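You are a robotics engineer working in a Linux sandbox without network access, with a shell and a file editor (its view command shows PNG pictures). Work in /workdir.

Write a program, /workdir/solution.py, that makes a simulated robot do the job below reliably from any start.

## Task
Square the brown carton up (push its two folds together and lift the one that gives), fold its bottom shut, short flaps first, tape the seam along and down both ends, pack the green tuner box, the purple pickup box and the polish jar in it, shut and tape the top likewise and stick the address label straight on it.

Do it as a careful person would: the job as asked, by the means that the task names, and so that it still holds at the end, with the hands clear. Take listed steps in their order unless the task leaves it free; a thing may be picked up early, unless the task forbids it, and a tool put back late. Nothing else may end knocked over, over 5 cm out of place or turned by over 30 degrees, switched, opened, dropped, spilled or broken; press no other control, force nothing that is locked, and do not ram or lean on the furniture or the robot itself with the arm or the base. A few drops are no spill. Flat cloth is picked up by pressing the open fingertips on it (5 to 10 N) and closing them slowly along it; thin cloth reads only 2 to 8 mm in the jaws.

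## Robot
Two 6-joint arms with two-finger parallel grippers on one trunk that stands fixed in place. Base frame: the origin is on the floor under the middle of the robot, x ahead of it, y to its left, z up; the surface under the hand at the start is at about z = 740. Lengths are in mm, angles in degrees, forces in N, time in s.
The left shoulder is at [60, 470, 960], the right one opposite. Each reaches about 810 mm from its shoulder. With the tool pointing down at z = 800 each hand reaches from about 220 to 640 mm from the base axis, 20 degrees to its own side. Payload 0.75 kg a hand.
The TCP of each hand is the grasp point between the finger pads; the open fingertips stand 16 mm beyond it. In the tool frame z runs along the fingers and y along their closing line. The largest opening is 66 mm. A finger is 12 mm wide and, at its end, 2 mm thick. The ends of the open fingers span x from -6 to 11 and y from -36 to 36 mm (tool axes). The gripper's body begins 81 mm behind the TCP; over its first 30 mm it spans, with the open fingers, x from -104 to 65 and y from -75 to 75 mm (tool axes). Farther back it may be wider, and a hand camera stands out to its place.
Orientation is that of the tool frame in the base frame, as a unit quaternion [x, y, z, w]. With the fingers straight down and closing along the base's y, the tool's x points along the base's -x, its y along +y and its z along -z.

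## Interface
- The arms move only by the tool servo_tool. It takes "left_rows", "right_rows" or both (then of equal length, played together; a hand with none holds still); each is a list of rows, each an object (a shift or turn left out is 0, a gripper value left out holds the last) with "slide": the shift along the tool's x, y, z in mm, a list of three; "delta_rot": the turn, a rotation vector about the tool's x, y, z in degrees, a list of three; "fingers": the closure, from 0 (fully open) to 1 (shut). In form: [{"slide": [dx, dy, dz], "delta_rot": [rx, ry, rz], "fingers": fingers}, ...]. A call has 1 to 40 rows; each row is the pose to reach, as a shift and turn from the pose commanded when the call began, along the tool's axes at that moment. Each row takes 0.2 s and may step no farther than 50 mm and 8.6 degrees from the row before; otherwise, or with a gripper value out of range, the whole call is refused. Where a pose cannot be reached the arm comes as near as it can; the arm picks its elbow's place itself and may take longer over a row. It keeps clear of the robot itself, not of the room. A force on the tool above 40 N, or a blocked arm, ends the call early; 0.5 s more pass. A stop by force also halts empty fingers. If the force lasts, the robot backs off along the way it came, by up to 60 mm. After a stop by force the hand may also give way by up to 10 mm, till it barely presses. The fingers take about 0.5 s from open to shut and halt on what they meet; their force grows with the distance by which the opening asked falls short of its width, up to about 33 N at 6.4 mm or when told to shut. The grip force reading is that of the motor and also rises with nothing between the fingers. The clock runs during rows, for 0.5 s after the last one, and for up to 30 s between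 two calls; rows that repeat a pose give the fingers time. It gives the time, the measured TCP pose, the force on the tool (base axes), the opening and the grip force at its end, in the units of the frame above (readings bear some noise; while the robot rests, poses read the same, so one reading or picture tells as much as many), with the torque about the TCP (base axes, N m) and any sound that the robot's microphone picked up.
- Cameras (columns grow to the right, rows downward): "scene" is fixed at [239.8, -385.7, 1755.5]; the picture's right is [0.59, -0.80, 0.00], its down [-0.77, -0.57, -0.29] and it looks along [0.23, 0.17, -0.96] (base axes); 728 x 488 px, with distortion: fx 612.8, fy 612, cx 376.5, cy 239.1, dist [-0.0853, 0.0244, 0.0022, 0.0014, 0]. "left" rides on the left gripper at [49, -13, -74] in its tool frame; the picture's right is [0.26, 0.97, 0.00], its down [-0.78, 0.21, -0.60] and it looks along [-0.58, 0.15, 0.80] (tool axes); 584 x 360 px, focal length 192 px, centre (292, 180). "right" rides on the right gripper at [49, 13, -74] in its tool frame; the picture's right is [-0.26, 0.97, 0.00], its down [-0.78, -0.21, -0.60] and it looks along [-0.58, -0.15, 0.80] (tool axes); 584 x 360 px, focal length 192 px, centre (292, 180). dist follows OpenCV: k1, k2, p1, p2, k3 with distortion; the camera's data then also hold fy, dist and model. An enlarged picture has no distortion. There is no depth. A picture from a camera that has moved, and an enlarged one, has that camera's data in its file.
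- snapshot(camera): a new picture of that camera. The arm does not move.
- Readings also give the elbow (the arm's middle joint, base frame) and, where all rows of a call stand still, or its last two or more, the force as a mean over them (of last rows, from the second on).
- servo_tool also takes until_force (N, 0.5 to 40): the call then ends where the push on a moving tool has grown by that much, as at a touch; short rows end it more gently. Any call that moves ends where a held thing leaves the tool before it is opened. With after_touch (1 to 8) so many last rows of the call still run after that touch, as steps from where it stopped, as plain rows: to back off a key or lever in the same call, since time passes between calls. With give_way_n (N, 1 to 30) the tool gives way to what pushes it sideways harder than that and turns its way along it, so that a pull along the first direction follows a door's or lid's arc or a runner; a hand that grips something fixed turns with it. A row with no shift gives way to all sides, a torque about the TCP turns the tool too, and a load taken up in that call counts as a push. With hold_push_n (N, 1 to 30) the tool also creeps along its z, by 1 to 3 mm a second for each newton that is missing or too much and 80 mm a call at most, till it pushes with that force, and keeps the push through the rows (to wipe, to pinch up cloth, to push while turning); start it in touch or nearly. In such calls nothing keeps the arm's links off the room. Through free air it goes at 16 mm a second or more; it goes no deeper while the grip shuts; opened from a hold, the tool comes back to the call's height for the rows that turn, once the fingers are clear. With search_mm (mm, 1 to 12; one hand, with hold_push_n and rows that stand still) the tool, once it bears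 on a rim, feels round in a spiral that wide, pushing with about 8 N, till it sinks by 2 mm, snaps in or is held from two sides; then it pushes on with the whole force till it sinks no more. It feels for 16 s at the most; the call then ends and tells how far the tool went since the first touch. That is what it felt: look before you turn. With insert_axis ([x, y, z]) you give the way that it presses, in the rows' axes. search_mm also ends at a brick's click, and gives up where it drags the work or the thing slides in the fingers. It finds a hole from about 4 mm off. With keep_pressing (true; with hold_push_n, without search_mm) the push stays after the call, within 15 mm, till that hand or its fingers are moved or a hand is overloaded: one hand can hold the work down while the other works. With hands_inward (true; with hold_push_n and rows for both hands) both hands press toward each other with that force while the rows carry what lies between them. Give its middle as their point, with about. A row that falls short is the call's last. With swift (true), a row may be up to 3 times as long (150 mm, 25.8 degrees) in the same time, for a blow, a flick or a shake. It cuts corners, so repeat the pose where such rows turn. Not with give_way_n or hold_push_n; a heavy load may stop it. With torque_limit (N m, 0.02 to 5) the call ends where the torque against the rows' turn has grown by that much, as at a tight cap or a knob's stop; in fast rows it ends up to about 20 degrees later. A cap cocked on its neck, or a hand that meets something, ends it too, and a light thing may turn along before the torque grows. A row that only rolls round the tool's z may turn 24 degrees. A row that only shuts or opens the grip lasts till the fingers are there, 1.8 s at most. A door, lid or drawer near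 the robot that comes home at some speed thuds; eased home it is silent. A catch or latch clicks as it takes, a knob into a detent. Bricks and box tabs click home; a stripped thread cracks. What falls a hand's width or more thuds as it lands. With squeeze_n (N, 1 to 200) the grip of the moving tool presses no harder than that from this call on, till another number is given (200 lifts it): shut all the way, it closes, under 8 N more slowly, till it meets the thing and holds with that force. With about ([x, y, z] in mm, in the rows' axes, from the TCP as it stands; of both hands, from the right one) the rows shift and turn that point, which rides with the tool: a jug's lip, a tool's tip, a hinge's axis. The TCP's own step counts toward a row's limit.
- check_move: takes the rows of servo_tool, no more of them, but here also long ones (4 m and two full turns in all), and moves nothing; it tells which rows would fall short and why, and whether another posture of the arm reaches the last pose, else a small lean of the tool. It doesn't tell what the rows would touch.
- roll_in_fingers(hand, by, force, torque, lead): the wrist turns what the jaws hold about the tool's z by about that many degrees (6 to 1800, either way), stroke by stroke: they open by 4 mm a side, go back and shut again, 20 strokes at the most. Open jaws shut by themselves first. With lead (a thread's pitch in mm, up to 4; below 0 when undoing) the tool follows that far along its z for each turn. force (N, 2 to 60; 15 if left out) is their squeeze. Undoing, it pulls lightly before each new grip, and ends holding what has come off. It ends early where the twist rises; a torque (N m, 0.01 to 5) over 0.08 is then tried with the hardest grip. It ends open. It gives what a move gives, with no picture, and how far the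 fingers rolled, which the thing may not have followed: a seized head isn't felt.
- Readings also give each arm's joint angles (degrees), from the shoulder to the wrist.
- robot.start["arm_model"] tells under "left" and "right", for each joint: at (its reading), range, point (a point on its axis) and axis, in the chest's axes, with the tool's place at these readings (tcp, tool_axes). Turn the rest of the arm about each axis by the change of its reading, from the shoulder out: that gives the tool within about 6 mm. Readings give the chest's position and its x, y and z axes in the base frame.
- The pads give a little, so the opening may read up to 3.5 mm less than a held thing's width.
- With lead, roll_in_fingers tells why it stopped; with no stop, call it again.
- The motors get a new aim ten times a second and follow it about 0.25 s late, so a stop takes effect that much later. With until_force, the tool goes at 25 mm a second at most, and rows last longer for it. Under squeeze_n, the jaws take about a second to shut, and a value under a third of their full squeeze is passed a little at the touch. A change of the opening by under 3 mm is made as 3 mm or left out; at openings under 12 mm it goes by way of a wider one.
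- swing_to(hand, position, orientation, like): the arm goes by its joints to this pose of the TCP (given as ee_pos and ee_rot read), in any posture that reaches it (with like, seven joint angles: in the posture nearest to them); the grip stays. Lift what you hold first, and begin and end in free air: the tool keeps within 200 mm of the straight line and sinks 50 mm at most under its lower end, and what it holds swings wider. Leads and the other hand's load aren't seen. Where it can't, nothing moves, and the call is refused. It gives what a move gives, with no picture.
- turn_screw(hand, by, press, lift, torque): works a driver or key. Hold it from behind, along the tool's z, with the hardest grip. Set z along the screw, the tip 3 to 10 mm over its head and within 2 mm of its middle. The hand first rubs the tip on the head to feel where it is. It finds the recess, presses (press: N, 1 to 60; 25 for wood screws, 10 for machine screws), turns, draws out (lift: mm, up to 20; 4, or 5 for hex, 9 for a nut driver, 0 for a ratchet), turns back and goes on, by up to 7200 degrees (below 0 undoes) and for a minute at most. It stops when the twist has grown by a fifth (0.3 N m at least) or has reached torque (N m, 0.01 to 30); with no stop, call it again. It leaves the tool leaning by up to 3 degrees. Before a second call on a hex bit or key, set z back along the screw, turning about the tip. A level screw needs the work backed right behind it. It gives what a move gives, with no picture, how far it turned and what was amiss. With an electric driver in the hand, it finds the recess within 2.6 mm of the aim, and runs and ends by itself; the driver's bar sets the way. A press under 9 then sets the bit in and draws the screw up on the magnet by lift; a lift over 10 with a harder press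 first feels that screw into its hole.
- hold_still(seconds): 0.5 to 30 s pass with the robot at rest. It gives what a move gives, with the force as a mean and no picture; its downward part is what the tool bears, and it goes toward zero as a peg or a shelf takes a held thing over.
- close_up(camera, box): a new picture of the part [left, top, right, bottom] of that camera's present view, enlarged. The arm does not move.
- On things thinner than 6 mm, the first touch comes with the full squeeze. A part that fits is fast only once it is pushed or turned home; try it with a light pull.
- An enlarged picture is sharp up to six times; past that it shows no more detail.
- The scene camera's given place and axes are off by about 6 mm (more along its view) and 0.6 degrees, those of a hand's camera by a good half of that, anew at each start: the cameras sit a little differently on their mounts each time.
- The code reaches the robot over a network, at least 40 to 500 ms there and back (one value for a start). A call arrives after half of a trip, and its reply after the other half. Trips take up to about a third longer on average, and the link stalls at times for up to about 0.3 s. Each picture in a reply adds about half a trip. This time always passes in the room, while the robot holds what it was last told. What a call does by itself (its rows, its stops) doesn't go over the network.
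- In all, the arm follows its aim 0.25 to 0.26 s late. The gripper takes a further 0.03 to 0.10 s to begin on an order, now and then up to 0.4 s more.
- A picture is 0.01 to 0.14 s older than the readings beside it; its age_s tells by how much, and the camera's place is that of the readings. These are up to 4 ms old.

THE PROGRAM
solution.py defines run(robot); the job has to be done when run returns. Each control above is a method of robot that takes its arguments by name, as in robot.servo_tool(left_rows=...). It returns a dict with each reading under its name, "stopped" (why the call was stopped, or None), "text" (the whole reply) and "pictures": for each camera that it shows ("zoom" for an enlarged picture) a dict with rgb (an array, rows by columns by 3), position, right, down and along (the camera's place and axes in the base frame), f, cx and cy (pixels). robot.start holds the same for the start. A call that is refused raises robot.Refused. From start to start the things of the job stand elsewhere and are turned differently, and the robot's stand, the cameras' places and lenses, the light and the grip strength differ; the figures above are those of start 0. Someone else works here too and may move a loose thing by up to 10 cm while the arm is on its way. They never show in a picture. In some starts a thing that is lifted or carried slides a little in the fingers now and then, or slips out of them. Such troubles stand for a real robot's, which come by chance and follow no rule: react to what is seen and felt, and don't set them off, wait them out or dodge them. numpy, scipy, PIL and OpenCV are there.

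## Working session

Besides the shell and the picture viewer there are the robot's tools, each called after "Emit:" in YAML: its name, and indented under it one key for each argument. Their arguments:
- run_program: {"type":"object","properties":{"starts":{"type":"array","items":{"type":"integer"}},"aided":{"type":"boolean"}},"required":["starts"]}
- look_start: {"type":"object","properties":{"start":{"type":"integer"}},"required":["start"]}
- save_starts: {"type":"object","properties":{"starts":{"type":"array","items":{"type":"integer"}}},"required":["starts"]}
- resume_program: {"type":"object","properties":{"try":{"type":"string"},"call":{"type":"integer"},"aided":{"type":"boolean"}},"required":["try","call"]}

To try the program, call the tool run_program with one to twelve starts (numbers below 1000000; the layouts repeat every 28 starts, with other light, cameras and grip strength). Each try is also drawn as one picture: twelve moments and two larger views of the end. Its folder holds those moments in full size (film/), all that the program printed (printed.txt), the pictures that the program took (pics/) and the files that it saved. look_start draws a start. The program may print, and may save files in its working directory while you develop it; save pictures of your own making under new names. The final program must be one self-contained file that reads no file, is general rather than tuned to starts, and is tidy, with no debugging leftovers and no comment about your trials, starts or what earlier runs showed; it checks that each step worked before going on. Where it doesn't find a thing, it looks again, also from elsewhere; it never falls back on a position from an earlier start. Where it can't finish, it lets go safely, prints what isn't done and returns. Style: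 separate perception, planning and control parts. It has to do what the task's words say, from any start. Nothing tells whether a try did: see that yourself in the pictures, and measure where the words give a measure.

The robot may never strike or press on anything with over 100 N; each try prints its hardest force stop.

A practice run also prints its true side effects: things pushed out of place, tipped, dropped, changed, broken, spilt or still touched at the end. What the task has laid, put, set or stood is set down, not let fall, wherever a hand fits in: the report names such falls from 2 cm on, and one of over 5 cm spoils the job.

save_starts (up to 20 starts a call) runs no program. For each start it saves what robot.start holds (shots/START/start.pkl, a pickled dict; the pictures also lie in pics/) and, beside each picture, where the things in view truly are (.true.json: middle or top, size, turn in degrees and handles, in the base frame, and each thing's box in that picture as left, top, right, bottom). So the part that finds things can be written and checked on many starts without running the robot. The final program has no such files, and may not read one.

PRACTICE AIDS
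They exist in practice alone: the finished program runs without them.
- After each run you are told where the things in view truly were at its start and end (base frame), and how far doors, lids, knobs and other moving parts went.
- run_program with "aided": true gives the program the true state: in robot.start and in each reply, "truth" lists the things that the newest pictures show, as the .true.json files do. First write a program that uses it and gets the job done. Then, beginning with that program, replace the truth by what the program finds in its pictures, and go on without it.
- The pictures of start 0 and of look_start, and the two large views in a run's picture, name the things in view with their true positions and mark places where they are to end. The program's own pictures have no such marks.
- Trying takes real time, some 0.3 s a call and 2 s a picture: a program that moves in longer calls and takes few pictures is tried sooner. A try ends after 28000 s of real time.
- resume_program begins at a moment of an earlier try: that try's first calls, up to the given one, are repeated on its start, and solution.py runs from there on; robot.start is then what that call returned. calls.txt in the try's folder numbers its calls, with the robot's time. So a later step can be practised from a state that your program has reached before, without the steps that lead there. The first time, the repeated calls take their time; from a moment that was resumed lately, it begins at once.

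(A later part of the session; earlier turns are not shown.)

```bash
cd /workdir; python3 -c "
import json,glob
for s in range(28):
    T={}
    for c in ['scene','left','right']:
        for t in json.load(open(f'shots/{s}/pics/000_{c}.true.json'))['things']:
            T[t['name']]=t
    print(s, T.get('red tape gun'), T.get('leaflet'))
    if s in (2,4,11):
        for k,v in T.items(): print('    ',v)
"
cat > solution.py <<'EOF'
import numpy as np
def run(robot):
    print([m for m in dir(robot) if not m.startswith('_')])
    r=robot.close_up(camera='scene', box=[370,0,690,235]); print(r['text']); print(r.keys()); print({k:v for k,v in r['pictures']['zoom'].items() if k!='rgb'}, r['pictures']['zoom']['rgb'].shape)
    r=robot.close_up(camera='scene', box=[385,0,535,115])
    r=robot.close_up(camera='scene', box=[480,90,620,230])
    r=robot.close_up(camera='scene', box=[380,60,520,180])
    r=robot.close_up(camera='scene', box=[545,280,700,465])
    r=robot.close_up(camera='scene', box=[560,280,700,400])
    r=robot.close_up(camera='scene', box=[240,30,370,140])
    r=robot.servo_tool(right_rows=[{'slide':[0,0,-10]}]); print(r['text']); print(r.keys(), r['pictures'].keys())
    r=robot.hold_still(seconds=0.5); print(r['text']); print(r.keys(), r['pictures'].keys())
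    r=robot.check_move(right_rows=[{'slide':[0,0,-10]},{'slide':[-900,0,0]}]); print(r['text']); print(r.keys())
    r=robot.snapshot(camera='right'); print(r['text']); print(r.keys(), r['pictures'].keys())
EOF
```

```text
0 None None
1 {'name': 'red tape gun', 'centre': [504.0, -610.0, 769.0], 'size': [307.0, 125.0, 58.0], 'yaw': -5.0, 'tilt': 0, 'foot_top_z': [740.0, 798.0], 'handles': [[409.0, -618.0, 769.0]], 'box': [87, 104, 195, 240]} None
2 None None
     {'name': 'brown carton', 'centre': [445.0, -165.0, 742.0], 'size': [240.0, 101.0, 4.0], 'yaw': -90.0, 'tilt': 0, 'foot_top_z': [740.0, 743.0]}
     {'name': 'green tuner box', 'centre': [472.0, 33.0, 757.0], 'size': [115.0, 50.0, 34.0], 'yaw': -90.0, 'tilt': 0, 'foot_top_z': [740.0, 774.0], 'box': [353, 111, 419, 151]}
     {'name': 'brown carton inside', 'top': [400.0, -165.0, 828.0], 'size': [228.0, 158.0], 'yaw': -90.0}
     {'name': 'purple pickup box', 'centre': [332.0, 174.0, 759.0], 'size': [90.0, 52.0, 38.0], 'yaw': 177.0, 'tilt': 0, 'foot_top_z': [740.0, 778.0], 'box': [447, 0, 519, 66]}
     {'name': 'polish jar', 'centre': [329.0, 263.0, 761.0], 'size': [52.0, 52.0, 42.0], 'yaw': 124.0, 'tilt': 0, 'foot_top_z': [740.0, 782.0], 'box': [515, 0, 584, 31]}
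     {'name': 'address label', 'centre': [516.0, 75.0, 815.0], 'size': [76.0, 46.0, 0.0], 'yaw': -90.0, 'tilt': 0, 'foot_top_z': [815.0, 816.0]}
     {'name': 'brown carton left bottom flap', 'centre': [355.0, -130.0, 749.0], 'handles': [[320.0, -157.0, 750.0]], 'moves': 'turns', 'axis': [0.0, -1.0, 0.03], 'pivot': [398.0, -130.0, 749.0], 'now': 0.0, 'shut_open': [90.0, 0.0], 'box': [246, 53, 341, 124]}
     {'name': 'brown carton front bottom flap', 'centre': [351.0, -165.0, 742.0], 'handles': [[316.0, -126.0, 742.0]], 'moves': 'turns', 'axis': [0.0, 1.0, 0.0], 'pivot': [394.0, -165.0, 742.0], 'now': 0.0, 'shut_open': [90.0, 0.0], 'box': [211, 51, 336, 122]}
     {'name': 'label feeder', 'centre': [576.0, 75.0, 777.0], 'size': [120.0, 118.0, 75.0], 'yaw': -90.0, 'tilt': 0, 'foot_top_z': [740.0, 815.0], 'box': [372, 169, 392, 206]}
     {'name': 'brown carton left wall', 'centre': [445.0, -130.0, 749.0], 'moves': 'turns', 'axis': [-1.0, 0.0, 0.0], 'pivot': [445.0, -215.0, 750.0], 'now': 2.0, 'shut_open': [90.0, 0.0], 'box': [260, 103, 346, 163]}
     {'name': 'brown carton back bottom flap', 'centre': [351.0, -335.0, 752.0], 'handles': [[316.0, -374.0, 752.0]], 'moves': 'turns', 'axis': [0.0, -1.0, 0.0], 'pivot': [394.0, -335.0, 752.0], 'now': 0.0, 'shut_open': [90.0, 0.0], 'box': [129, 77, 258, 148]}
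     {'name': 'brown carton left top flap', 'centre': [535.0, -130.0, 749.0], 'handles': [[570.0, -130.0, 749.0]], 'moves': 'turns', 'axis': [0.0, 1.0, -0.03], 'pivot': [492.0, -130.0, 749.0], 'now': 0.0, 'shut_open': [90.0, 0.0], 'box': [275, 146, 347, 190]}
     {'name': 'brown carton front top flap', 'centre': [539.0, -165.0, 742.0], 'handles': [[574.0, -165.0, 742.0]], 'moves': 'turns', 'axis': [0.0, -1.0, 0.0], 'pivot': [496.0, -165.0, 742.0], 'now': 0.0, 'shut_open': [90.0, 0.0], 'box': [273, 163, 345, 190]}
     {'name': 'brown carton back wall', 'centre': [445.0, -335.0, 752.0], 'moves': 'turns', 'axis': [-1.0, 0.0, 0.0], 'pivot': [445.0, -455.0, 750.0], 'now': 178.0, 'shut_open': [90.0, 0.0], 'box': [156, 122, 274, 182]}
     {'name': 'brown carton back top flap', 'centre': [539.0, -335.0, 752.0], 'handles': [[574.0, -335.0, 752.0]], 'moves': 'turns', 'axis': [0.0, 1.0, 0.0], 'pivot': [496.0, -335.0, 752.0], 'now': 0.0, 'shut_open': [90.0, 0.0], 'box': [205, 165, 282, 207]}
3 None None
4 None None
     {'name': 'brown carton', 'centre': [445.0, -115.0, 742.0], 'size': [240.0, 101.0, 4.0], 'yaw': -90.0, 'tilt': 0, 'foot_top_z': [740.0, 743.0]}
     {'name': 'green tuner box', 'centre': [444.0, 108.0, 757.0], 'size': [115.0, 50.0, 34.0], 'yaw': 102.0, 'tilt': 0, 'foot_top_z': [740.0, 774.0], 'box': [409, 87, 495, 124]}
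     {'name': 'brown carton inside', 'top': [400.0, -115.0, 828.0], 'size': [228.0, 158.0], 'yaw': -90.0}
     {'name': 'purple pickup box', 'centre': [332.0, 126.0, 759.0], 'size': [90.0, 52.0, 38.0], 'yaw': 155.0, 'tilt': 0, 'foot_top_z': [740.0, 778.0], 'box': [440, 0, 542, 79]}
     {'name': 'polish jar', 'centre': [353.0, 249.0, 761.0], 'size': [52.0, 52.0, 42.0], 'yaw': -56.0, 'tilt': 0, 'foot_top_z': [740.0, 782.0], 'box': [540, 12, 584, 58]}
     {'name': 'address label', 'centre': [516.0, 125.0, 815.0], 'size': [76.0, 46.0, 0.0], 'yaw': -90.0, 'tilt': 0, 'foot_top_z': [815.0, 816.0]}
     {'name': 'label feeder', 'centre': [576.0, 125.0, 777.0], 'size': [120.0, 118.0, 75.0], 'yaw': -90.0, 'tilt': 0, 'foot_top_z': [740.0, 815.0], 'box': [444, 191, 484, 208]}
     {'name': 'brown carton left bottom flap', 'centre': [355.0, -80.0, 749.0], 'handles': [[320.0, -107.0, 750.0]], 'moves': 'turns', 'axis': [0.0, -1.0, 0.03], 'pivot': [398.0, -80.0, 749.0], 'now': 0.0, 'shut_open': [90.0, 0.0], 'box': [288, 42, 393, 118]}
     {'name': 'brown carton front bottom flap', 'centre': [351.0, -115.0, 742.0], 'handles': [[316.0, -76.0, 742.0]], 'moves': 'turns', 'axis': [0.0, 1.0, 0.0], 'pivot': [394.0, -115.0, 742.0], 'now': 0.0, 'shut_open': [90.0, 0.0], 'box': [248, 39, 392, 115]}
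     {'name': 'brown carton back bottom flap', 'centre': [351.0, -285.0, 752.0], 'handles': [[316.0, -324.0, 752.0]], 'moves': 'turns', 'axis': [0.0, -1.0, 0.0], 'pivot': [394.0, -285.0, 752.0], 'now': 0.0, 'shut_open': [90.0, 0.0], 'box': [156, 65, 294, 138]}
     {'name': 'brown carton left wall', 'centre': [445.0, -80.0, 749.0], 'moves': 'turns', 'axis': [-1.0, 0.0, 0.0], 'pivot': [445.0, -165.0, 750.0], 'now': 2.0, 'shut_open': [90.0, 0.0], 'box': [296, 99, 390, 160]}
     {'name': 'brown carton back wall', 'centre': [445.0, -285.0, 752.0], 'moves': 'turns', 'axis': [-1.0, 0.0, 0.0], 'pivot': [445.0, -405.0, 750.0], 'now': 178.0, 'shut_open': [90.0, 0.0], 'box': [181, 116, 305, 173]}
     {'name': 'brown carton right bottom flap', 'centre': [355.0, -320.0, 745.0], 'handles': [[320.0, -293.0, 744.0]], 'moves': 'turns', 'axis': [0.0, 1.0, -0.03], 'pivot': [398.0, -320.0, 745.0], 'now': -0.0, 'shut_open': [90.0, 0.0]}
     {'name': 'brown carton right wall', 'centre': [445.0, -320.0, 745.0], 'moves': 'turns', 'axis': [-1.0, 0.0, 0.0], 'pivot': [445.0, -235.0, 743.0], 'now': 2.0, 'shut_open': [90.0, 0.0]}
     {'name': 'brown carton left top flap', 'centre': [535.0, -80.0, 749.0], 'handles': [[570.0, -80.0, 749.0]], 'moves': 'turns', 'axis': [0.0, 1.0, -0.03], 'pivot': [492.0, -80.0, 749.0], 'now': 0.0, 'shut_open': [90.0, 0.0], 'box': [305, 150, 378, 190]}
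     {'name': 'brown carton front top flap', 'centre': [539.0, -115.0, 742.0], 'handles': [[574.0, -115.0, 742.0]], 'moves': 'turns', 'axis': [0.0, -1.0, 0.0], 'pivot': [496.0, -115.0, 742.0], 'now': 0.0, 'shut_open': [90.0, 0.0], 'box': [303, 161, 376, 189]}
5 None None
6 None None
7 None None
8 None None
9 None None
10 None None
11 None None
     {'name': 'brown carton', 'centre': [445.0, -15.0, 742.0], 'size': [240.0, 101.0, 4.0], 'yaw': -90.0, 'tilt': 0, 'foot_top_z': [740.0, 743.0]}
     {'name': 'green tuner box', 'centre': [423.0, 272.0, 757.0], 'size': [115.0, 50.0, 34.0], 'yaw': 80.0, 'tilt': 0, 'foot_top_z': [740.0, 774.0], 'box': [418, 91, 508, 128]}
     {'name': 'brown carton inside', 'top': [400.0, -15.0, 828.0], 'size': [228.0, 158.0], 'yaw': -90.0}
     {'name': 'purple pickup box', 'centre': [306.0, 156.0, 759.0], 'size': [90.0, 52.0, 38.0], 'yaw': -14.0, 'tilt': 0, 'foot_top_z': [740.0, 778.0], 'box': [370, 15, 435, 88]}
     {'name': 'polish jar', 'centre': [314.0, 400.0, 761.0], 'size': [52.0, 52.0, 42.0], 'yaw': 41.0, 'tilt': 0, 'foot_top_z': [740.0, 782.0], 'box': [548, 0, 584, 34]}
     {'name': 'address label', 'centre': [516.0, 225.0, 815.0], 'size': [76.0, 46.0, 0.0], 'yaw': -90.0, 'tilt': 0, 'foot_top_z': [815.0, 816.0]}
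     {'name': 'brown carton left bottom flap', 'centre': [355.0, 20.0, 749.0], 'handles': [[320.0, -7.0, 750.0]], 'moves': 'turns', 'axis': [0.0, -1.0, 0.03], 'pivot': [398.0, 20.0, 749.0], 'now': 0.0, 'shut_open': [90.0, 0.0], 'box': [265, 67, 361, 137]}
     {'name': 'brown carton front bottom flap', 'centre': [351.0, -15.0, 742.0], 'handles': [[316.0, 24.0, 742.0]], 'moves': 'turns', 'axis': [0.0, 1.0, 0.0], 'pivot': [394.0, -15.0, 742.0], 'now': 0.0, 'shut_open': [90.0, 0.0], 'box': [229, 64, 359, 134]}
     {'name': 'brown carton left wall', 'centre': [445.0, 20.0, 749.0], 'moves': 'turns', 'axis': [-1.0, 0.0, 0.0], 'pivot': [445.0, -65.0, 750.0], 'now': 2.0, 'shut_open': [90.0, 0.0], 'box': [278, 116, 364, 174]}
     {'name': 'brown carton back bottom flap', 'centre': [351.0, -185.0, 752.0], 'handles': [[316.0, -224.0, 752.0]], 'moves': 'turns', 'axis': [0.0, -1.0, 0.0], 'pivot': [394.0, -185.0, 752.0], 'now': 0.0, 'shut_open': [90.0, 0.0], 'box': [146, 92, 276, 160]}
     {'name': 'label feeder', 'centre': [576.0, 225.0, 777.0], 'size': [120.0, 118.0, 75.0], 'yaw': -90.0, 'tilt': 0, 'foot_top_z': [740.0, 815.0], 'box': [431, 203, 457, 211]}
     {'name': 'brown carton back wall', 'centre': [445.0, -185.0, 752.0], 'moves': 'turns', 'axis': [-1.0, 0.0, 0.0], 'pivot': [445.0, -305.0, 750.0], 'now': 178.0, 'shut_open': [90.0, 0.0], 'box': [172, 135, 290, 187]}
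     {'name': 'brown carton left top flap', 'centre': [535.0, 20.0, 749.0], 'handles': [[570.0, 20.0, 749.0]], 'moves': 'turns', 'axis': [0.0, 1.0, -0.03], 'pivot': [492.0, 20.0, 749.0], 'now': 0.0, 'shut_open': [90.0, 0.0], 'box': [291, 160, 363, 199]}
     {'name': 'brown carton front top flap', 'centre': [539.0, -15.0, 742.0], 'handles': [[574.0, -15.0, 742.0]], 'moves': 'turns', 'axis': [0.0, -1.0, 0.0], 'pivot': [496.0, -15.0, 742.0], 'now': 0.0, 'shut_open': [90.0, 0.0], 'box': [289, 174, 298, 198]}
     {'name': 'brown carton back top flap', 'centre': [539.0, -185.0, 752.0], 'handles': [[574.0, -185.0, 752.0]], 'moves': 'turns', 'axis': [0.0, 1.0, 0.0], 'pivot': [496.0, -185.0, 752.0], 'now': 0.0, 'shut_open': [90.0, 0.0], 'box': [224, 175, 297, 214]}
12 None None
13 None None
14 None None
15 None {'name': 'leaflet', 'centre': [716.0, -349.0, 873.0], 'size': [420.0, 193.0, 265.0], 'yaw': -100.0, 'tilt': 0, 'foot_top_z': [740.0, 1005.0], 'box': [186, 169, 453, 360]}
16 None None
17 None None
18 None {'name': 'leaflet', 'centre': [698.0, -178.0, 873.0], 'size': [420.0, 193.0, 265.0], 'yaw': -90.0, 'tilt': 0, 'foot_top_z': [740.0, 1005.0], 'box': [293, 115, 517, 316]}
19 None {'name': 'leaflet', 'centre': [698.0, -129.0, 873.0], 'size': [420.0, 193.0, 265.0], 'yaw': -102.0, 'tilt': 0, 'foot_top_z': [740.0, 1005.0], 'box': [276, 173, 460, 322]}
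20 None None
21 None None
22 None None
23 None {'name': 'leaflet', 'centre': [766.0, -179.0, 873.0], 'size': [420.0, 193.0, 265.0], 'yaw': -86.0, 'tilt': 0, 'foot_top_z': [740.0, 1005.0], 'box': [251, 189, 478, 354]}
24 None None
25 None None
26 None None
27 None None
```

Emit:
run_program:
  starts: [0]
  aided: true

```text
start 0: the program ran to its end; ended at 3 s after 11 calls; force stops 0; side effects: none; picture: runs/003_start0/film.png
truly, at the start (base frame, mm): brown carton middle [441.0, -182.0, 742.0], turned -95.0 degrees; green tuner box middle [456.0, 71.0, 757.0], turned -52.0 degrees; brown carton inside top [396.0, -178.0, 828.0], turned -95.0 degrees; purple pickup box middle [313.0, 33.0, 759.0], turned 162.0 degrees; polish jar middle [379.0, 247.0, 761.0], turned -64.0 degrees; address label middle [569.0, 84.0, 815.0], turned -117.0 degrees; brown carton left bottom flap middle [354.0, -140.0, 749.0], turned to 0.0 degrees (shut 90.0, open 0.0); brown carton front bottom flap middle [347.0, -174.0, 742.0], turned to 0.0 degrees (shut 90.0, open 0.0); brown carton left wall middle [444.0, -147.0, 749.0], turned to 2.0 degrees (shut 90.0, open 0.0); label feeder middle [623.0, 56.0, 777.0], turned -117.0 degrees; brown carton back bottom flap middle [334.0, -344.0, 752.0], turned to 0.0 degrees (shut 90.0, open 0.0); brown carton left top flap middle [533.0, -154.0, 749.0], turned to 0.0 degrees (shut 90.0, open 0.0); brown carton back wall middle [427.0, -351.0, 752.0], turned to 178.0 degrees (shut 90.0, open 0.0); brown carton front top flap middle [534.0, -189.0, 742.0], turned to 0.0 degrees (shut 90.0, open 0.0); brown carton back top flap middle [521.0, -359.0, 752.0], turned to 0.0 degrees (shut 90.0, open 0.0)
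truly, at the end (base frame, mm): brown carton middle [441.0, -182.0, 742.0], turned -95.0 degrees; green tuner box middle [456.0, 71.0, 757.0], turned -52.0 degrees; brown carton inside top [396.0, -178.0, 828.0], turned -95.0 degrees; purple pickup box middle [313.0, 33.0, 759.0], turned 162.0 degrees; polish jar middle [379.0, 247.0, 761.0], turned -64.0 degrees; address label middle [569.0, 84.0, 815.0], turned -117.0 degrees; brown carton left bottom flap middle [354.0, -140.0, 749.0], turned to 0.0 degrees (shut 90.0, open 0.0); brown carton front bottom flap middle [347.0, -174.0, 742.0], turned to 0.0 degrees (shut 90.0, open 0.0); label feeder middle [623.0, 56.0, 777.0], turned -117.0 degrees; brown carton left wall middle [444.0, -147.0, 749.0], turned to 2.0 degrees (shut 90.0, open 0.0); brown carton back bottom flap middle [334.0, -344.0, 752.0], turned to 0.0 degrees (shut 90.0, open 0.0); brown carton left top flap middle [533.0, -154.0, 749.0], turned to 0.0 degrees (shut 90.0, open 0.0); brown carton back wall middle [427.0, -351.0, 752.0], turned to 178.0 degrees (shut 90.0, open 0.0); brown carton front top flap middle [534.0, -189.0, 742.0], turned to 0.0 degrees (shut 90.0, open 0.0); brown carton back top flap middle [521.0, -359.0, 752.0], turned to 0.0 degrees (shut 90.0, open 0.0)
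truly, parts that move: brown carton left bottom flap turns from 90 (shut) to 0 (open) degrees: 0 at the start, 0 to 0 on the way, 0 at the end; brown carton front bottom flap turns from 90 (shut) to 0 (open) degrees: 0 at the start, 0 to 0 on the way, 0 at the end; brown carton left wall turns from 90 (shut) to 0 (open) degrees: 2 at the start, 2 to 2 on the way, 2 at the end; brown carton back bottom flap turns from 90 (shut) to 0 (open) degrees: 0 at the start, 0 to 0 on the way, 0 at the end; brown carton left top flap turns from 90 (shut) to 0 (open) degrees: 0 at the start, 0 to 0 on the way, 0 at the end; brown carton back wall turns from 90 (shut) to 0 (open) degrees: 178 at the start, 178 to 178 on the way, 178 at the end; brown carton front top flap turns from 90 (shut) to 0 (open) degrees: 0 at the start, 0 to 0 on the way, 0 at the end; brown carton back top flap turns from 90 (shut) to 0 (open) degrees: 0 at the start, 0 to 0 on the way, 0 at the end
0.1
left_joint angles: [52.5, 20.2, 0.0, 76.5, 0.1, 83.9, 52.5]
left_elbow: [157.1, 344.0, 1220.7]
right_ee_pos: [313.3, -162.3, 1090.1]
right_ee_rot: [-0.002, 1.0, -0.005, -0.004]
right_force: [-7.0, -9.0, -8.2]
right_torque: [0.27, -0.11, 0.03]
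right_grip_width: 66.0
right_gripper_force: 0.0
right_joint angles: [50.5, 8.8, 0.0, 73.1, 0.0, 99.0, 50.3]
right_elbow: [126.0, -389.1, 1247.0]
right joints allow a turn about the tool's z of: [120.0, -220.0]
chest position: [0.1, -0.1, 960.1]
chest axes: [[1.0, 0.0, 0.0], [0.0, 1.0, 0.0], [0.0, 0.0, 1.0]]
dict_keys(['stopped', 'text', 't', 'left_ee_pos', 'left_ee_rot', 'left_force', 'left_torque', 'left_grip_width', 'left_gripper_force', 'left_joint angles', 'left_elbow', 'right_ee_pos', 'right_ee_rot', 'right_force', 'right_torque', 'right_grip_width', 'right_gripper_force', 'right_joint angles', 'right_elbow', "right joints allow a turn about the tool's z of", 'chest position', 'chest axes', 'truth', 'pictures']) dict_keys([])
t: 3.0
left_ee_pos: [337.0, 108.6, 986.3]
left_ee_rot: [0.0, 1.0, 0.003, -0.003]
left_force: [0.8, -0.9, 0.3]
left_mean force: [3.06, -3.7, 2.44]
left_torque: [0.07, 0.02, 0.0]
left_grip_width: 66.0
left_gripper_force: 0.0
left_joint angles: [52.5, 20.2, 0.0, 76.5, 0.1, 83.9, 52.5]
left_elbow: [157.1, 344.0, 1220.7]
right_ee_pos: [313.7, -162.2, 1091.8]
right_ee_rot: [-0.002, 1.0, -0.004, -0.003]
right_force: [-7.0, -8.9, -7.4]
right_mean force: [-7.04, -9.03, -7.58]
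right_torque: [0.27, -0.08, 0.02]
right_grip_width: 66.0
right_gripper_force: 0.0
right_joint angles: [50.5, 8.8, 0.0, 72.8, 0.0, 99.1, 50.3]
right_elbow: [126.0, -389.1, 1247.0]
chest position: [0.1, -0.1, 960.1]
chest axes: [[1.0, 0.0, 0.0], [0.0, 1.0, 0.0], [0.0, 0.0, 1.0]]
dict_keys(['stopped', 'text', 't', 'left_ee_pos', 'left_ee_rot', 'left_force', 'left_mean force', 'left_torque', 'left_grip_width', 'left_gripper_force', 'left_joint angles', 'left_elbow', 'right_ee_pos', 'right_ee_rot', 'right_force', 'right_mean force', 'right_torque', 'right_grip_width', 'right_gripper_force', 'right_joint angles', 'right_elbow', 'chest position', 'chest axes', 'truth', 'pictures']) dict_keys([])
right hand would fall short: row 2 (row 2: joint 5 at its end (1 is at the shoulder); short by 762.0 mm and 0.0 degrees; no clear posture reaches the last pose from here)
dict_keys(['stopped', 'text', 'right hand would fall short', 'truth', 'pictures'])
taken
dict_keys(['stopped', 'text', 'taken', 'truth', 'pictures']) dict_keys(['right'])
```

```bash
cd /workdir; ls -R runs/003_start0 | head -70; cat runs/003_start0/calls.txt; head -40 runs/003_start0/printed.txt
```

```text
runs/003_start0:
calls.txt
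film
film.png
pics
printed.txt
solution.py

runs/003_start0/film:
00_0s.png
01_0s.png
02_0s.png
03_0s.png
04_0s.png
05_0s.png
06_3s.png
07_3s.png
08_3s.png
09_3s.png
10_3s.png
11_3s.png

runs/003_start0/pics:
000_left.json
000_left.png
000_right.json
000_right.png
000_scene.json
000_scene.png
001_zoom.json
001_zoom.png
002_zoom.json
002_zoom.png
003_zoom.json
003_zoom.png
004_zoom.json
004_zoom.png
005_zoom.json
005_zoom.png
006_zoom.json
006_zoom.png
007_zoom.json
007_zoom.png
011_right.json
011_right.png
1 0.1 s close_up
2 0.3 s close_up
3 0.4 s close_up
4 0.6 s close_up
5 0.8 s close_up
6 0.9 s close_up
7 1.1 s close_up
8 1.9 s servo_tool
9 3.0 s hold_still
10 3.2 s check_move
11 3.3 s snapshot
['Refused', 'start']
1.99 times; it has an f, cx and cy of its own
dict_keys(['stopped', 'text', '1.99 times; it has an f, cx and cy of its own', 'truth', 'pictures'])
{'position': array([ 239.8, -385.7, 1755.5]), 'right': array([ 0.5947, -0.8039,  0.    ]), 'down': array([-0.7691, -0.5689, -0.2913]), 'along': array([ 0.2342,  0.1732, -0.9566]), 'f': 1217.7, 'cx': 48.8, 'cy': 493.3, 'age_s': 0.074} (485, 728, 3)
t: 1.9
left_ee_pos: [337.0, 108.5, 986.4]
left_ee_rot: [0.0, 1.0, 0.003, -0.003]
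left_force: [4.1, -6.1, 3.8]
left_torque: [0.29, 0.21, -0.03]
left_grip_width: 66.0
left_gripper_force: 0.1
left_joint angles: [52.5, 20.2, 0.0, 76.5, 0.1, 83.9, 52.5]
left_elbow: [157.1, 344.0, 1220.7]
right_ee_pos: [313.3, -162.3, 1090.1]
right_ee_rot: [-0.002, 1.0, -0.005, -0.004]
right_force: [-7.0, -9.0, -8.2]
right_torque: [0.27, -0.11, 0.03]
right_grip_width: 66.0
right_gripper_force: 0.0
right_joint angles: [50.5, 8.8, 0.0, 73.1, 0.0, 99.0, 50.3]
right_elbow: [126.0, -389.1, 1247.0]
right joints allow a turn about the tool's z of: [120.0, -220.0]
chest position: [0.1, -0.1, 960.1]
chest axes: [[1.0, 0.0, 0.0], [0.0, 1.0, 0.0], [0.0, 0.0, 1.0]]
dict_keys(['stopped', 'text', 't', 'left_ee_pos', 'left_ee_rot', 'left_force', 'left_torque', 'left_grip_width', 'left_gripper_force', 'left_joint angles', 'left_elbow', 'right_ee_pos', 'right_ee_rot', 'right_force', 'right_torque', 'right_grip_width', 'right_gripper_force', 'right_joint angles', 'right_elbow', "right joints allow a turn about the tool's z of", 'chest position', 'chest axes', 'truth', 'pictures']) dict_keys([])
t: 3.0
left_ee_pos: [337.0, 108.6, 986.3]
left_ee_rot: [0.0, 1.0, 0.003, -0.003]
left_force: [0.8, -0.9, 0.3]
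left_mean force: [3.06, -3.7, 2.44]
left_torque: [0.07, 0.02, 0.0]
left_grip_width: 66.0
left_gripper_force: 0.0
left_joint angles: [52.5, 20.2, 0.0, 76.5, 0.1, 83.9, 52.5]
left_elbow: [157.1, 344.0, 1220.7]
right_ee_pos: [313.7, -162.2, 1091.8]
right_ee_rot: [-0.002, 1.0, -0.004, -0.003]
right_force: [-7.0, -8.9, -7.4]
right_mean force: [-7.04, -9.03, -7.58]
right_torque: [0.27, -0.08, 0.02]
```

View /workdir/runs/003_start0/pics/001_zoom.png

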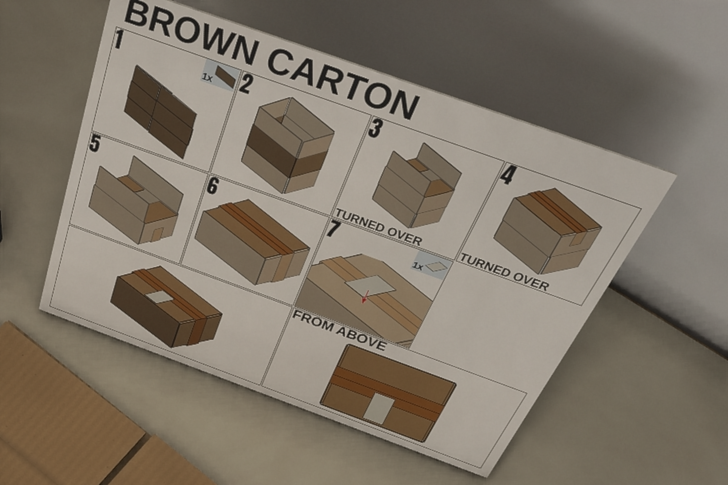

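View /workdir/runs/003_start0/pics/003_zoom.png

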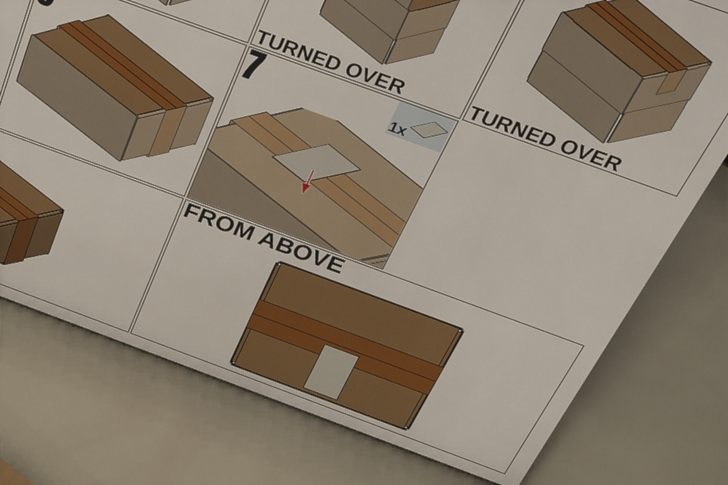

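View /workdir/runs/003_start0/pics/005_zoom.png

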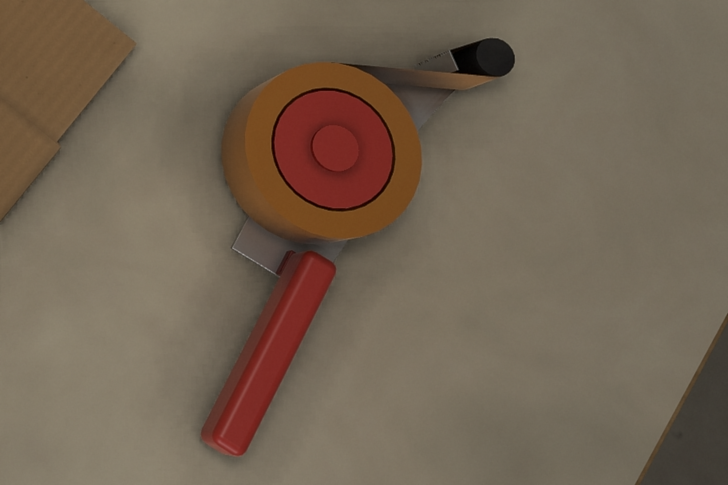

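View /workdir/runs/003_start0/pics/007_zoom.png

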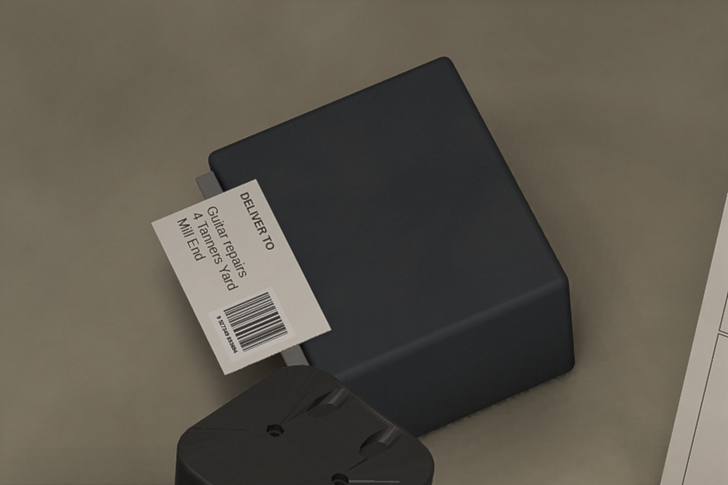

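View /workdir/runs/003_start0/film.png

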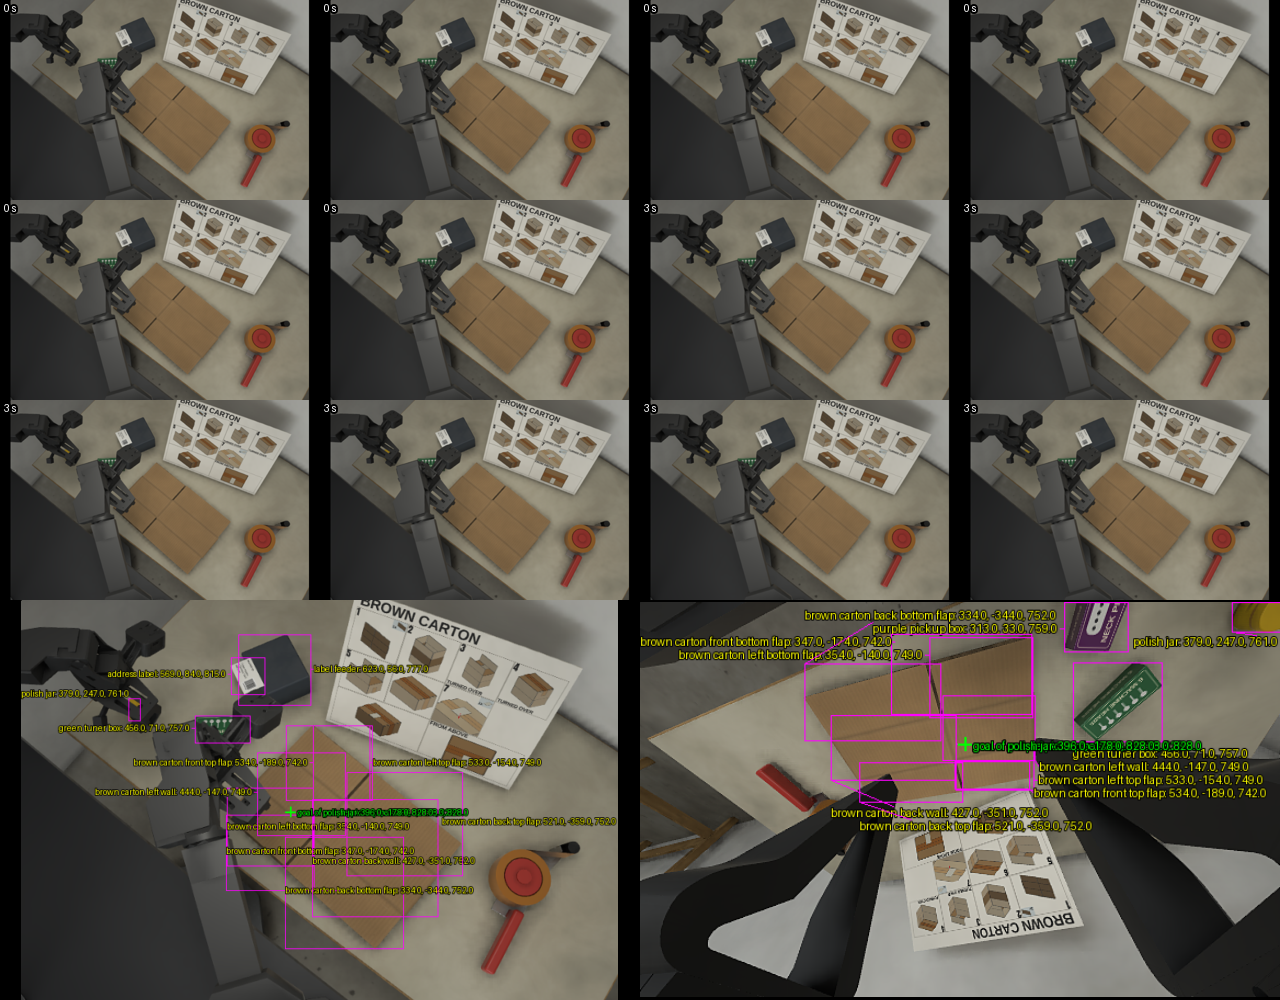

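```bash
cd /workdir; mkdir -p dev; cat > dev/camerr.py <<'EOF'
import json,pickle,numpy as np
from scipy.optimize import least_squares
from scipy.spatial.transform import Rotation as Ro
def corners(t):
    c=np.array(t['centre']);s=np.array(t['size'])/2
    P=np.array([[a,b,d] for a in(-1,1) for b in(-1,1) for d in(-1,1)])*s
    return c+Ro.from_euler('z',t['yaw'],degrees=True).apply(P)
for s in range(28):
    d=pickle.load(open(f'shots/{s}/start.pkl','rb'))
    out=[]
    for c in ['left','right']:
        p=d['pictures'][c]
        R=np.array([p['right'],p['down'],p['along']]).T
        T=[t for t in json.load(open(f'shots/{s}/pics/000_{c}.true.json'))['things'] if 'box' in t and t['name'] in('green tuner box','purple pickup box','address label')]
        def res(x):
            Rr=Ro.from_rotvec(x[:3]).as_matrix()@R
            o=[]
            for t in T:
                q=(corners(t)-p['position'])@Rr
                uv=q[:,:2]/q[:,2:]*p['f']+[p['cx'],p['cy']]
                b=np.r_[uv.min(0),uv.max(0)]
                for k in range(4):
                    if 0<t['box'][k]<[584,360][k%2]: o.append(b[k]-t['box'][k])
            return np.r_[o,x*1]
        r=least_squares(res,np.zeros(3),loss='soft_l1')
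        out.append('%s n=%d rot %s rms %.1f'%(c,len(r.fun)-3,np.round(np.degrees(r.x),1),np.sqrt(np.mean(r.fun**2))))
    print(s,*out,sep=' | ')
EOF
python3 dev/camerr.py
```

```text
0 | left n=11 rot [ 0.4 -0.8  2.1] rms 2.8 | right n=7 rot [-0.4 -1.2 -7.4] rms 2.2
1 | left n=12 rot [-0.  -2.1 -1.8] rms 0.4 | right n=7 rot [-0.1  1.4 -3.4] rms 6.3
2 | left n=12 rot [ 4.1 -2.1 -4.6] rms 0.3 | right n=7 rot [ 2.3  1.6 -0.8] rms 1.5
3 | left n=12 rot [-4.4 -1.8  3.2] rms 7.1 | right n=11 rot [ 2.   1.2 -0.2] rms 24.9
4 | left n=11 rot [-2.6 -3.5 -0.5] rms 1.2 | right n=7 rot [-1.  -0.8  3.4] rms 5.8
5 | left n=12 rot [2.5 0.3 1.9] rms 0.7 | right n=8 rot [ 8.6  3.5 -2.4] rms 10.7
6 | left n=12 rot [0.3 0.8 0.9] rms 3.3 | right n=6 rot [1.9 0.4 0.5] rms 1.2
7 | left n=12 rot [ 2.4 -1.4 -0.9] rms 0.4 | right n=10 rot [ 4.3  2.3 -0.6] rms 10.1
8 | left n=12 rot [1.3 0.  1.9] rms 0.3 | right n=8 rot [ 3.8  0.8 -0.2] rms 2.0
9 | left n=12 rot [-0.   3.  -4.5] rms 0.6 | right n=8 rot [-1.3  0.7  1.5] rms 7.9
10 | left n=12 rot [ 0.9 -0.7 -3.1] rms 0.7 | right n=6 rot [-3.6 -2.7  3. ] rms 13.3
11 | left n=8 rot [ 3.  -2.   2.5] rms 0.3 | right n=8 rot [ 1.5 -0.8  0.6] rms 0.4
12 | left n=12 rot [-1.7  1.1  0.9] rms 1.0 | right n=10 rot [ 1.9  1.7 -2.1] rms 32.1
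13 | left n=11 rot [-0.7 -0.3 -0. ] rms 0.8 | right n=12 rot [ 2.6 -0.1  2.9] rms 11.7
14 | left n=12 rot [-0.3  1.2  0.6] rms 1.1 | right n=10 rot [-1.  -1.4 -0.5] rms 15.6
15 | left n=12 rot [ 1.7 -0.1 -1. ] rms 0.6 | right n=5 rot [ 0.5 -0.5 -0.4] rms 2.2
16 | left n=12 rot [-0.2  1.5 -1.4] rms 0.9 | right n=7 rot [ 1.8  0.5 -1.4] rms 2.9
17 | left n=12 rot [ 2.2 -1.7 -0.5] rms 1.0 | right n=6 rot [-2.5  0.3  1.7] rms 0.4
18 | left n=12 rot [-0.1 -1.7  4.4] rms 0.6 | right n=0 rot [0. 0. 0.] rms 0.0
19 | left n=12 rot [ 0.7 -2.1  2. ] rms 2.1 | right n=9 rot [ 1.2  0.6 -0.5] rms 2.9
20 | left n=12 rot [-1.5  2.  -3.3] rms 0.3 | right n=10 rot [ 0.2 -1.3 -0.5] rms 4.7
21 | left n=12 rot [ 0.3  1.9 -1.7] rms 0.4 | right n=8 rot [ 1.3 -0.3 -2.8] rms 7.4
22 | left n=12 rot [-0.9 -1.6 -1. ] rms 0.4 | right n=8 rot [3.9 3.8 1.3] rms 11.2
23 | left n=12 rot [-3.7  0.6  3.5] rms 1.2 | right n=7 rot [-2.6 -2.2  0.1] rms 28.1
24 | left n=12 rot [ 2.1  1.3 -3.1] rms 0.7 | right n=8 rot [ 1.3 -3.1  4.1] rms 3.4
25 | left n=12 rot [ 0.5 -3.3  1.4] rms 0.6 | right n=6 rot [-3.8  0.7 -0.6] rms 10.3
26 | left n=12 rot [-0.6  0.   0.6] rms 9.2 | right n=8 rot [-1.1  0.7  2.2] rms 20.3
27 | left n=11 rot [ 2.3 -0.5  1.6] rms 0.6 | right n=11 rot [ 1.8  4.7 -0.6] rms 10.3
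```

```bash
cd /workdir; cat > dev/base.py <<'EOF'
import numpy as np
import cv2
from scipy.optimize import least_squares
from scipy.spatial.transform import Rotation

HANDS = ('left', 'right')
SIDE = {'left': 1.0, 'right': -1.0}
TABLE = 740.0
X, Y, Z = np.eye(3)


def vec(*a):
    return np.array(a, float)


def unit(v):
    v = np.asarray(v, float)
    return v / np.linalg.norm(v)


def rot(axis, deg):
    return Rotation.from_rotvec(unit(axis) * np.radians(deg)).as_matrix()


def rotvec(R):
    return np.degrees(Rotation.from_matrix(R).as_rotvec())


def from_rotvec(v):
    return Rotation.from_rotvec(np.radians(v)).as_matrix()


def pose(p=(0, 0, 0), R=None):
    T = np.eye(4)
    T[:3, 3] = p
    if R is not None:
        T[:3, :3] = R
    return T


def inv(T):
    return pose(-T[:3, :3].T @ T[:3, 3], T[:3, :3].T)


def apply(T, P):
    return np.asarray(P, float) @ T[:3, :3].T + T[:3, 3]


def shifted(T, d):
    return pose(T[:3, 3] + d, T[:3, :3])


def aim(along, closing):
    """Tool axes with the fingers along one direction and the jaws' line nearest to another."""
    z = unit(along)
    y = unit(np.asarray(closing, float) - z * np.dot(closing, z))
    return np.column_stack([np.cross(y, z), y, z])


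def blend(A, B, t):
    return pose(A[:3, 3] * (1 - t) + B[:3, 3] * t,
                A[:3, :3] @ from_rotvec(t * rotvec(A[:3, :3].T @ B[:3, :3])))


def gap(A, B):
    return np.linalg.norm(A[:3, 3] - B[:3, 3]), np.linalg.norm(rotvec(A[:3, :3].T @ B[:3, :3]))


LOW = vec(-175, -104, 2, -175, -105, -175)
HIGH = vec(175, 70, 178, 175, 126, 175)
UPPER, FORE, HAND = vec(60, 0, 300), 300.0, 200.0


def rz(d):
    c, s = np.cos(np.radians(d)), np.sin(np.radians(d))
    return np.array([[c, -s, 0], [s, c, 0], [0, 0, 1.0]])


def ry(d):
    c, s = np.cos(np.radians(d)), np.sin(np.radians(d))
    return np.array([[c, 0, s], [0, 1.0, 0], [-s, 0, c]])


def links(hand, q):
    """Frames of the upper arm, the forearm, the wrist and the tool."""
    s = SIDE[hand]
    base = rz(-s * q[0])
    upper = pose((60, 470 * s, 960), base @ ry(q[1]))
    fore = pose(apply(upper, UPPER), base @ ry(q[1] + q[2]))
    wrist = pose(apply(fore, (0, 0, FORE)), fore[:3, :3] @ rz(-s * q[3]) @ ry(q[4]))
    tool = pose(apply(wrist, (0, 0, HAND)), wrist[:3, :3] @ rz(-s * q[5]))
    return upper, fore, wrist, tool


def forward(hand, q):
    return links(hand, q)[3]


def postures(hand, T):
    """Joint angles that give a tool pose, whether within the joints' ranges or not."""
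    s = SIDE[hand]
    w = T[:3, 3] - HAND * T[:3, 2] - (60, 470 * s, 960)
    q1 = -s * np.degrees(np.arctan2(w[1], w[0]))
    r, a = np.hypot(w[0], w[1]), np.linalg.norm(UPPER)
    d = np.hypot(r, w[2])
    c = (d * d - a * a - FORE * FORE) / (2 * a * FORE)
    if abs(c) > 1:
        return []
    bend = np.arccos(c)
    lean = np.arctan2(r, w[2]) - np.arctan2(FORE * np.sin(bend), a + FORE * np.cos(bend))
    crank = np.arctan2(UPPER[0], UPPER[2])
    q2, q3 = np.degrees(lean - crank), np.degrees(bend + crank)
    M = (rz(-s * q1) @ ry(q2 + q3)).T @ T[:3, :3]
    out = []
    for k in (1, -1):
        q5 = k * np.degrees(np.arccos(np.clip(M[2, 2], -1, 1)))
        q4 = np.degrees(np.arctan2(k * M[1, 2], k * M[0, 2]))
        q6 = np.degrees(np.arctan2(k * M[2, 1], -k * M[2, 0]))
        out.append(vec(q1, q2, q3, -s * q4, q5, -s * q6))
    return out


def margin(q):
    return float(np.min(np.minimum(q - LOW, HIGH - q)))


def posture(hand, T, near=None):
    qs = [q for q in postures(hand, T) if margin(q) > 0]
    if not qs:
        return None
    near = np.zeros(6) if near is None else near
    return min(qs, key=lambda q: np.abs(q - near)[3:].sum())


def line(A, B, mm=30.0, deg=7.0):
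    d, a = gap(A, B)
    n = max(1, int(np.ceil(max(d / mm, a / deg))))
    return [blend(A, B, (i + 1) / n) for i in range(n)]


class Rig:
    def __init__(self, robot):
        self.robot = robot
        self.take(robot.start)
        self.cmd = {h: self.read[h].copy() for h in HANDS}

    def take(self, r):
        self.reply = r
        self.read = {h: pose(r[h + '_ee_pos'], Rotation.from_quat(r[h + '_ee_rot']).as_matrix()) for h in HANDS}
        self.q = {h: np.delete(np.array(r[h + '_joint angles'], float), 2) for h in HANDS}
        self.read = {h: pose(self.read[h][:3, 3], forward(h, self.q[h])[:3, :3]) for h in HANDS}
        self.force = {h: np.array(r.get(h + '_mean force', r[h + '_force']), float) for h in HANDS}
        self.width = {h: r[h + '_grip_width'] for h in HANDS}
        return r

    def play(self, paths, fingers=None, **options):
        n = max(len(p) for p in paths.values())
        paths = {h: list(p) + [p[-1]] * (n - len(p)) for h, p in paths.items()}
        for first in range(0, n, 40):
            rows = {}
            for h, p in paths.items():
                back = inv(self.cmd[h])
                rows[h + '_rows'] = []
                for T in p[first:first + 40]:
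                    D = back @ T
                    row = {'slide': D[:3, 3].tolist(), 'delta_rot': rotvec(D[:3, :3]).tolist()}
                    if fingers and h in fingers:
                        row['fingers'] = float(fingers[h])
                    rows[h + '_rows'].append(row)
            r = self.take(self.robot.servo_tool(**rows, **options))
            for h, p in paths.items():
                self.cmd[h] = self.read[h].copy() if r['stopped'] else p[first:first + 40][-1].copy()
            if r['stopped']:
                break
        return r

    def move(self, hand, *targets, mm=30.0, deg=7.0, fingers=None, **options):
        path, A = [], self.cmd[hand]
        for B in targets:
            path += line(A, B, mm, deg)
            A = B
        return self.play({hand: path}, None if fingers is None else {hand: fingers}, **options)

    def both(self, L, R, mm=30.0, deg=7.0, fingers=None, **options):
        n = max(len(line(self.cmd['left'], L, mm, deg)), len(line(self.cmd['right'], R, mm, deg)))
        return self.play({h: [blend(self.cmd[h], T, (i + 1) / n) for i in range(n)] for h, T in (('left', L), ('right', R))}, fingers, **options)

    def grip(self, hand, closure, rows=3, **options):
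        return self.play({hand: [self.cmd[hand]] * rows}, {hand: closure}, **options)

    def swing(self, hand, T, like=None):
        extra = {} if like is None else {'like': np.insert(like, 2, 0.0).tolist()}
        r = self.take(self.robot.swing_to(hand=hand, position=T[:3, 3].tolist(),
                                          orientation=Rotation.from_matrix(T[:3, :3]).as_quat().tolist(), **extra))
        self.cmd[hand] = self.read[hand].copy() if r['stopped'] else T.copy()
        return r

    def settle(self, hand, T, times=2):
        for _ in range(times):
            e = T[:3, 3] - self.read[hand][:3, 3]
            if np.linalg.norm(e) < 1.0:
                break
            self.move(hand, pose(self.cmd[hand][:3, 3] + e, T[:3, :3] @ self.read[hand][:3, :3].T @ self.cmd[hand][:3, :3]))
EOF
cat > dev/dbg.py <<'EOF'
import pickle, time
np.set_printoptions(precision=1, suppress=True, linewidth=200)
def show(rig, tag=''):
    r=rig.reply
    s='[%s] t=%.1f stop=%s'%(tag,r['t'],r['stopped'])
    for h in HANDS:
        s+='\n   %s read %s cmd-read %s rot %s F %s w %.1f q %s'%(h[0],rig.read[h][:3,3],rig.cmd[h][:3,3]-rig.read[h][:3,3],rotvec(rig.cmd[h][:3,:3]@rig.read[h][:3,:3].T),rig.force[h],rig.width[h],rig.q[h].round().astype(int))
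    extra=[l for l in r['text'].split('\n') if not l.startswith(('left_','right_','t:','chest','left joints','right joints'))]
    if extra: s+='\n   '+' | '.join(extra)
    print(s)
def truth(r, full=False):
    o=[]
    for t in r.get('truth',[]) if isinstance(r.get('truth'),list) else r.get('truth',{}).get('things',[]):
        n=t['name'].replace('brown carton','C')
        if 'now' in t: o.append('%s=%d'%(n.replace('C ','').replace(' flap','').replace('bottom','B').replace('top','T'),t['now']))
        elif n in('C','red tape gun') or full: o.append('%s %s yaw %s tilt %s'%(n,t.get('centre'),t.get('yaw'),t.get('tilt')))
    print('   truth:','; '.join(o))
def snap(rig, cam='scene', box=None):
    r=rig.robot.snapshot(camera=cam) if box is None else rig.robot.close_up(camera=cam,box=list(box))
    truth(r)
    return r
EOF
cat > mk.sh <<'EOF'
#!/bin/bash
cd /workdir; cat "$@" > solution.py; python3 -m py_compile solution.py
EOF
chmod +x mk.sh
cat > dev/e1.py <<'EOF'
def run(robot):
    rig=Rig(robot)
    print(robot.start['truth'] if not isinstance(robot.start['truth'],list) else len(robot.start['truth']))
    D=aim(-Z,Y)
    rig.both(pose((400,30,900),D),pose((400,-480,900),D),fingers={'left':1,'right':1}); show(rig,'above')
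    # carton: folds at y=5 and y=-405
    rig.both(pose((445,30,790),D),pose((445,-435,790),D)); show(rig,'low')
    snap(rig); snap(rig,'left'); snap(rig,'right')
    for h in HANDS:
        T=rig.cmd[h]
        for k in range(9):
            rig.move(h,shifted(T,(0,0,-15-4*k))); show(rig,'%s down %d'%(h,15+4*k))
    snap(rig); snap(rig,'left'); snap(rig,'right')
EOF
./mk.sh dev/base.py dev/dbg.py dev/e1.py
python3 -c "
exec(open('dev/base.py').read())
import pickle
for s in range(3):
  d=pickle.load(open(f'shots/{s}/start.pkl','rb'))
  for h in HANDS:
    q=np.delete(d[h+'_joint angles'],2); T=forward(h,q)
    print(T[:3,3]-d[h+'_ee_pos'], rotvec(T[:3,:3].T@Rotation.from_quat(d[h+'_ee_rot']).as_matrix()), posture(h,T)-q)
"
```

```text
[ 0.15872228 -0.40989602 -0.85597929] [ 0.03644989 -0.16125292  0.01052465] [ 0.00000000e+00  3.55271368e-15 -2.84217094e-14 -4.02455846e-16
  2.84217094e-14  7.10542736e-15]
[ 0.23890877  0.13238313 -0.45016055] [-0.09340374 -0.12930906 -0.01720014] [ 0.00000000e+00  1.95399252e-14 -5.68434189e-14 -1.16573418e-15
  2.84217094e-14  0.00000000e+00]
[-0.1275077  -0.84255992 -0.38626871] [-0.03821799 -0.1235444  -0.11544739] [ 0.00000000e+00 -1.42108547e-14  2.13162821e-14 -3.20827644e-16
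 -1.42108547e-14  0.00000000e+00]
[0.36283512 0.12567537 0.1520092 ] [ 0.1226745   0.01000548 -0.01413048] [ 7.10542736e-15  4.44089210e-15 -2.84217094e-14 -2.46004524e-17
  1.42108547e-14  7.10542736e-15]
[ 0.0006945  -0.57993633 -0.68794931] [ 0.02448477 -0.09203561 -0.1004538 ] [-7.10542736e-15 -7.10542736e-15  0.00000000e+00 -5.41957298e-16
  0.00000000e+00 -1.42108547e-14]
[ 0.56759245  0.50330147 -0.56114768] [-0.03665517  0.09982441  0.07578656] [ 0.00000000e+00  1.42108547e-14 -4.26325641e-14 -1.94289029e-16
  2.84217094e-14 -7.10542736e-15]
```

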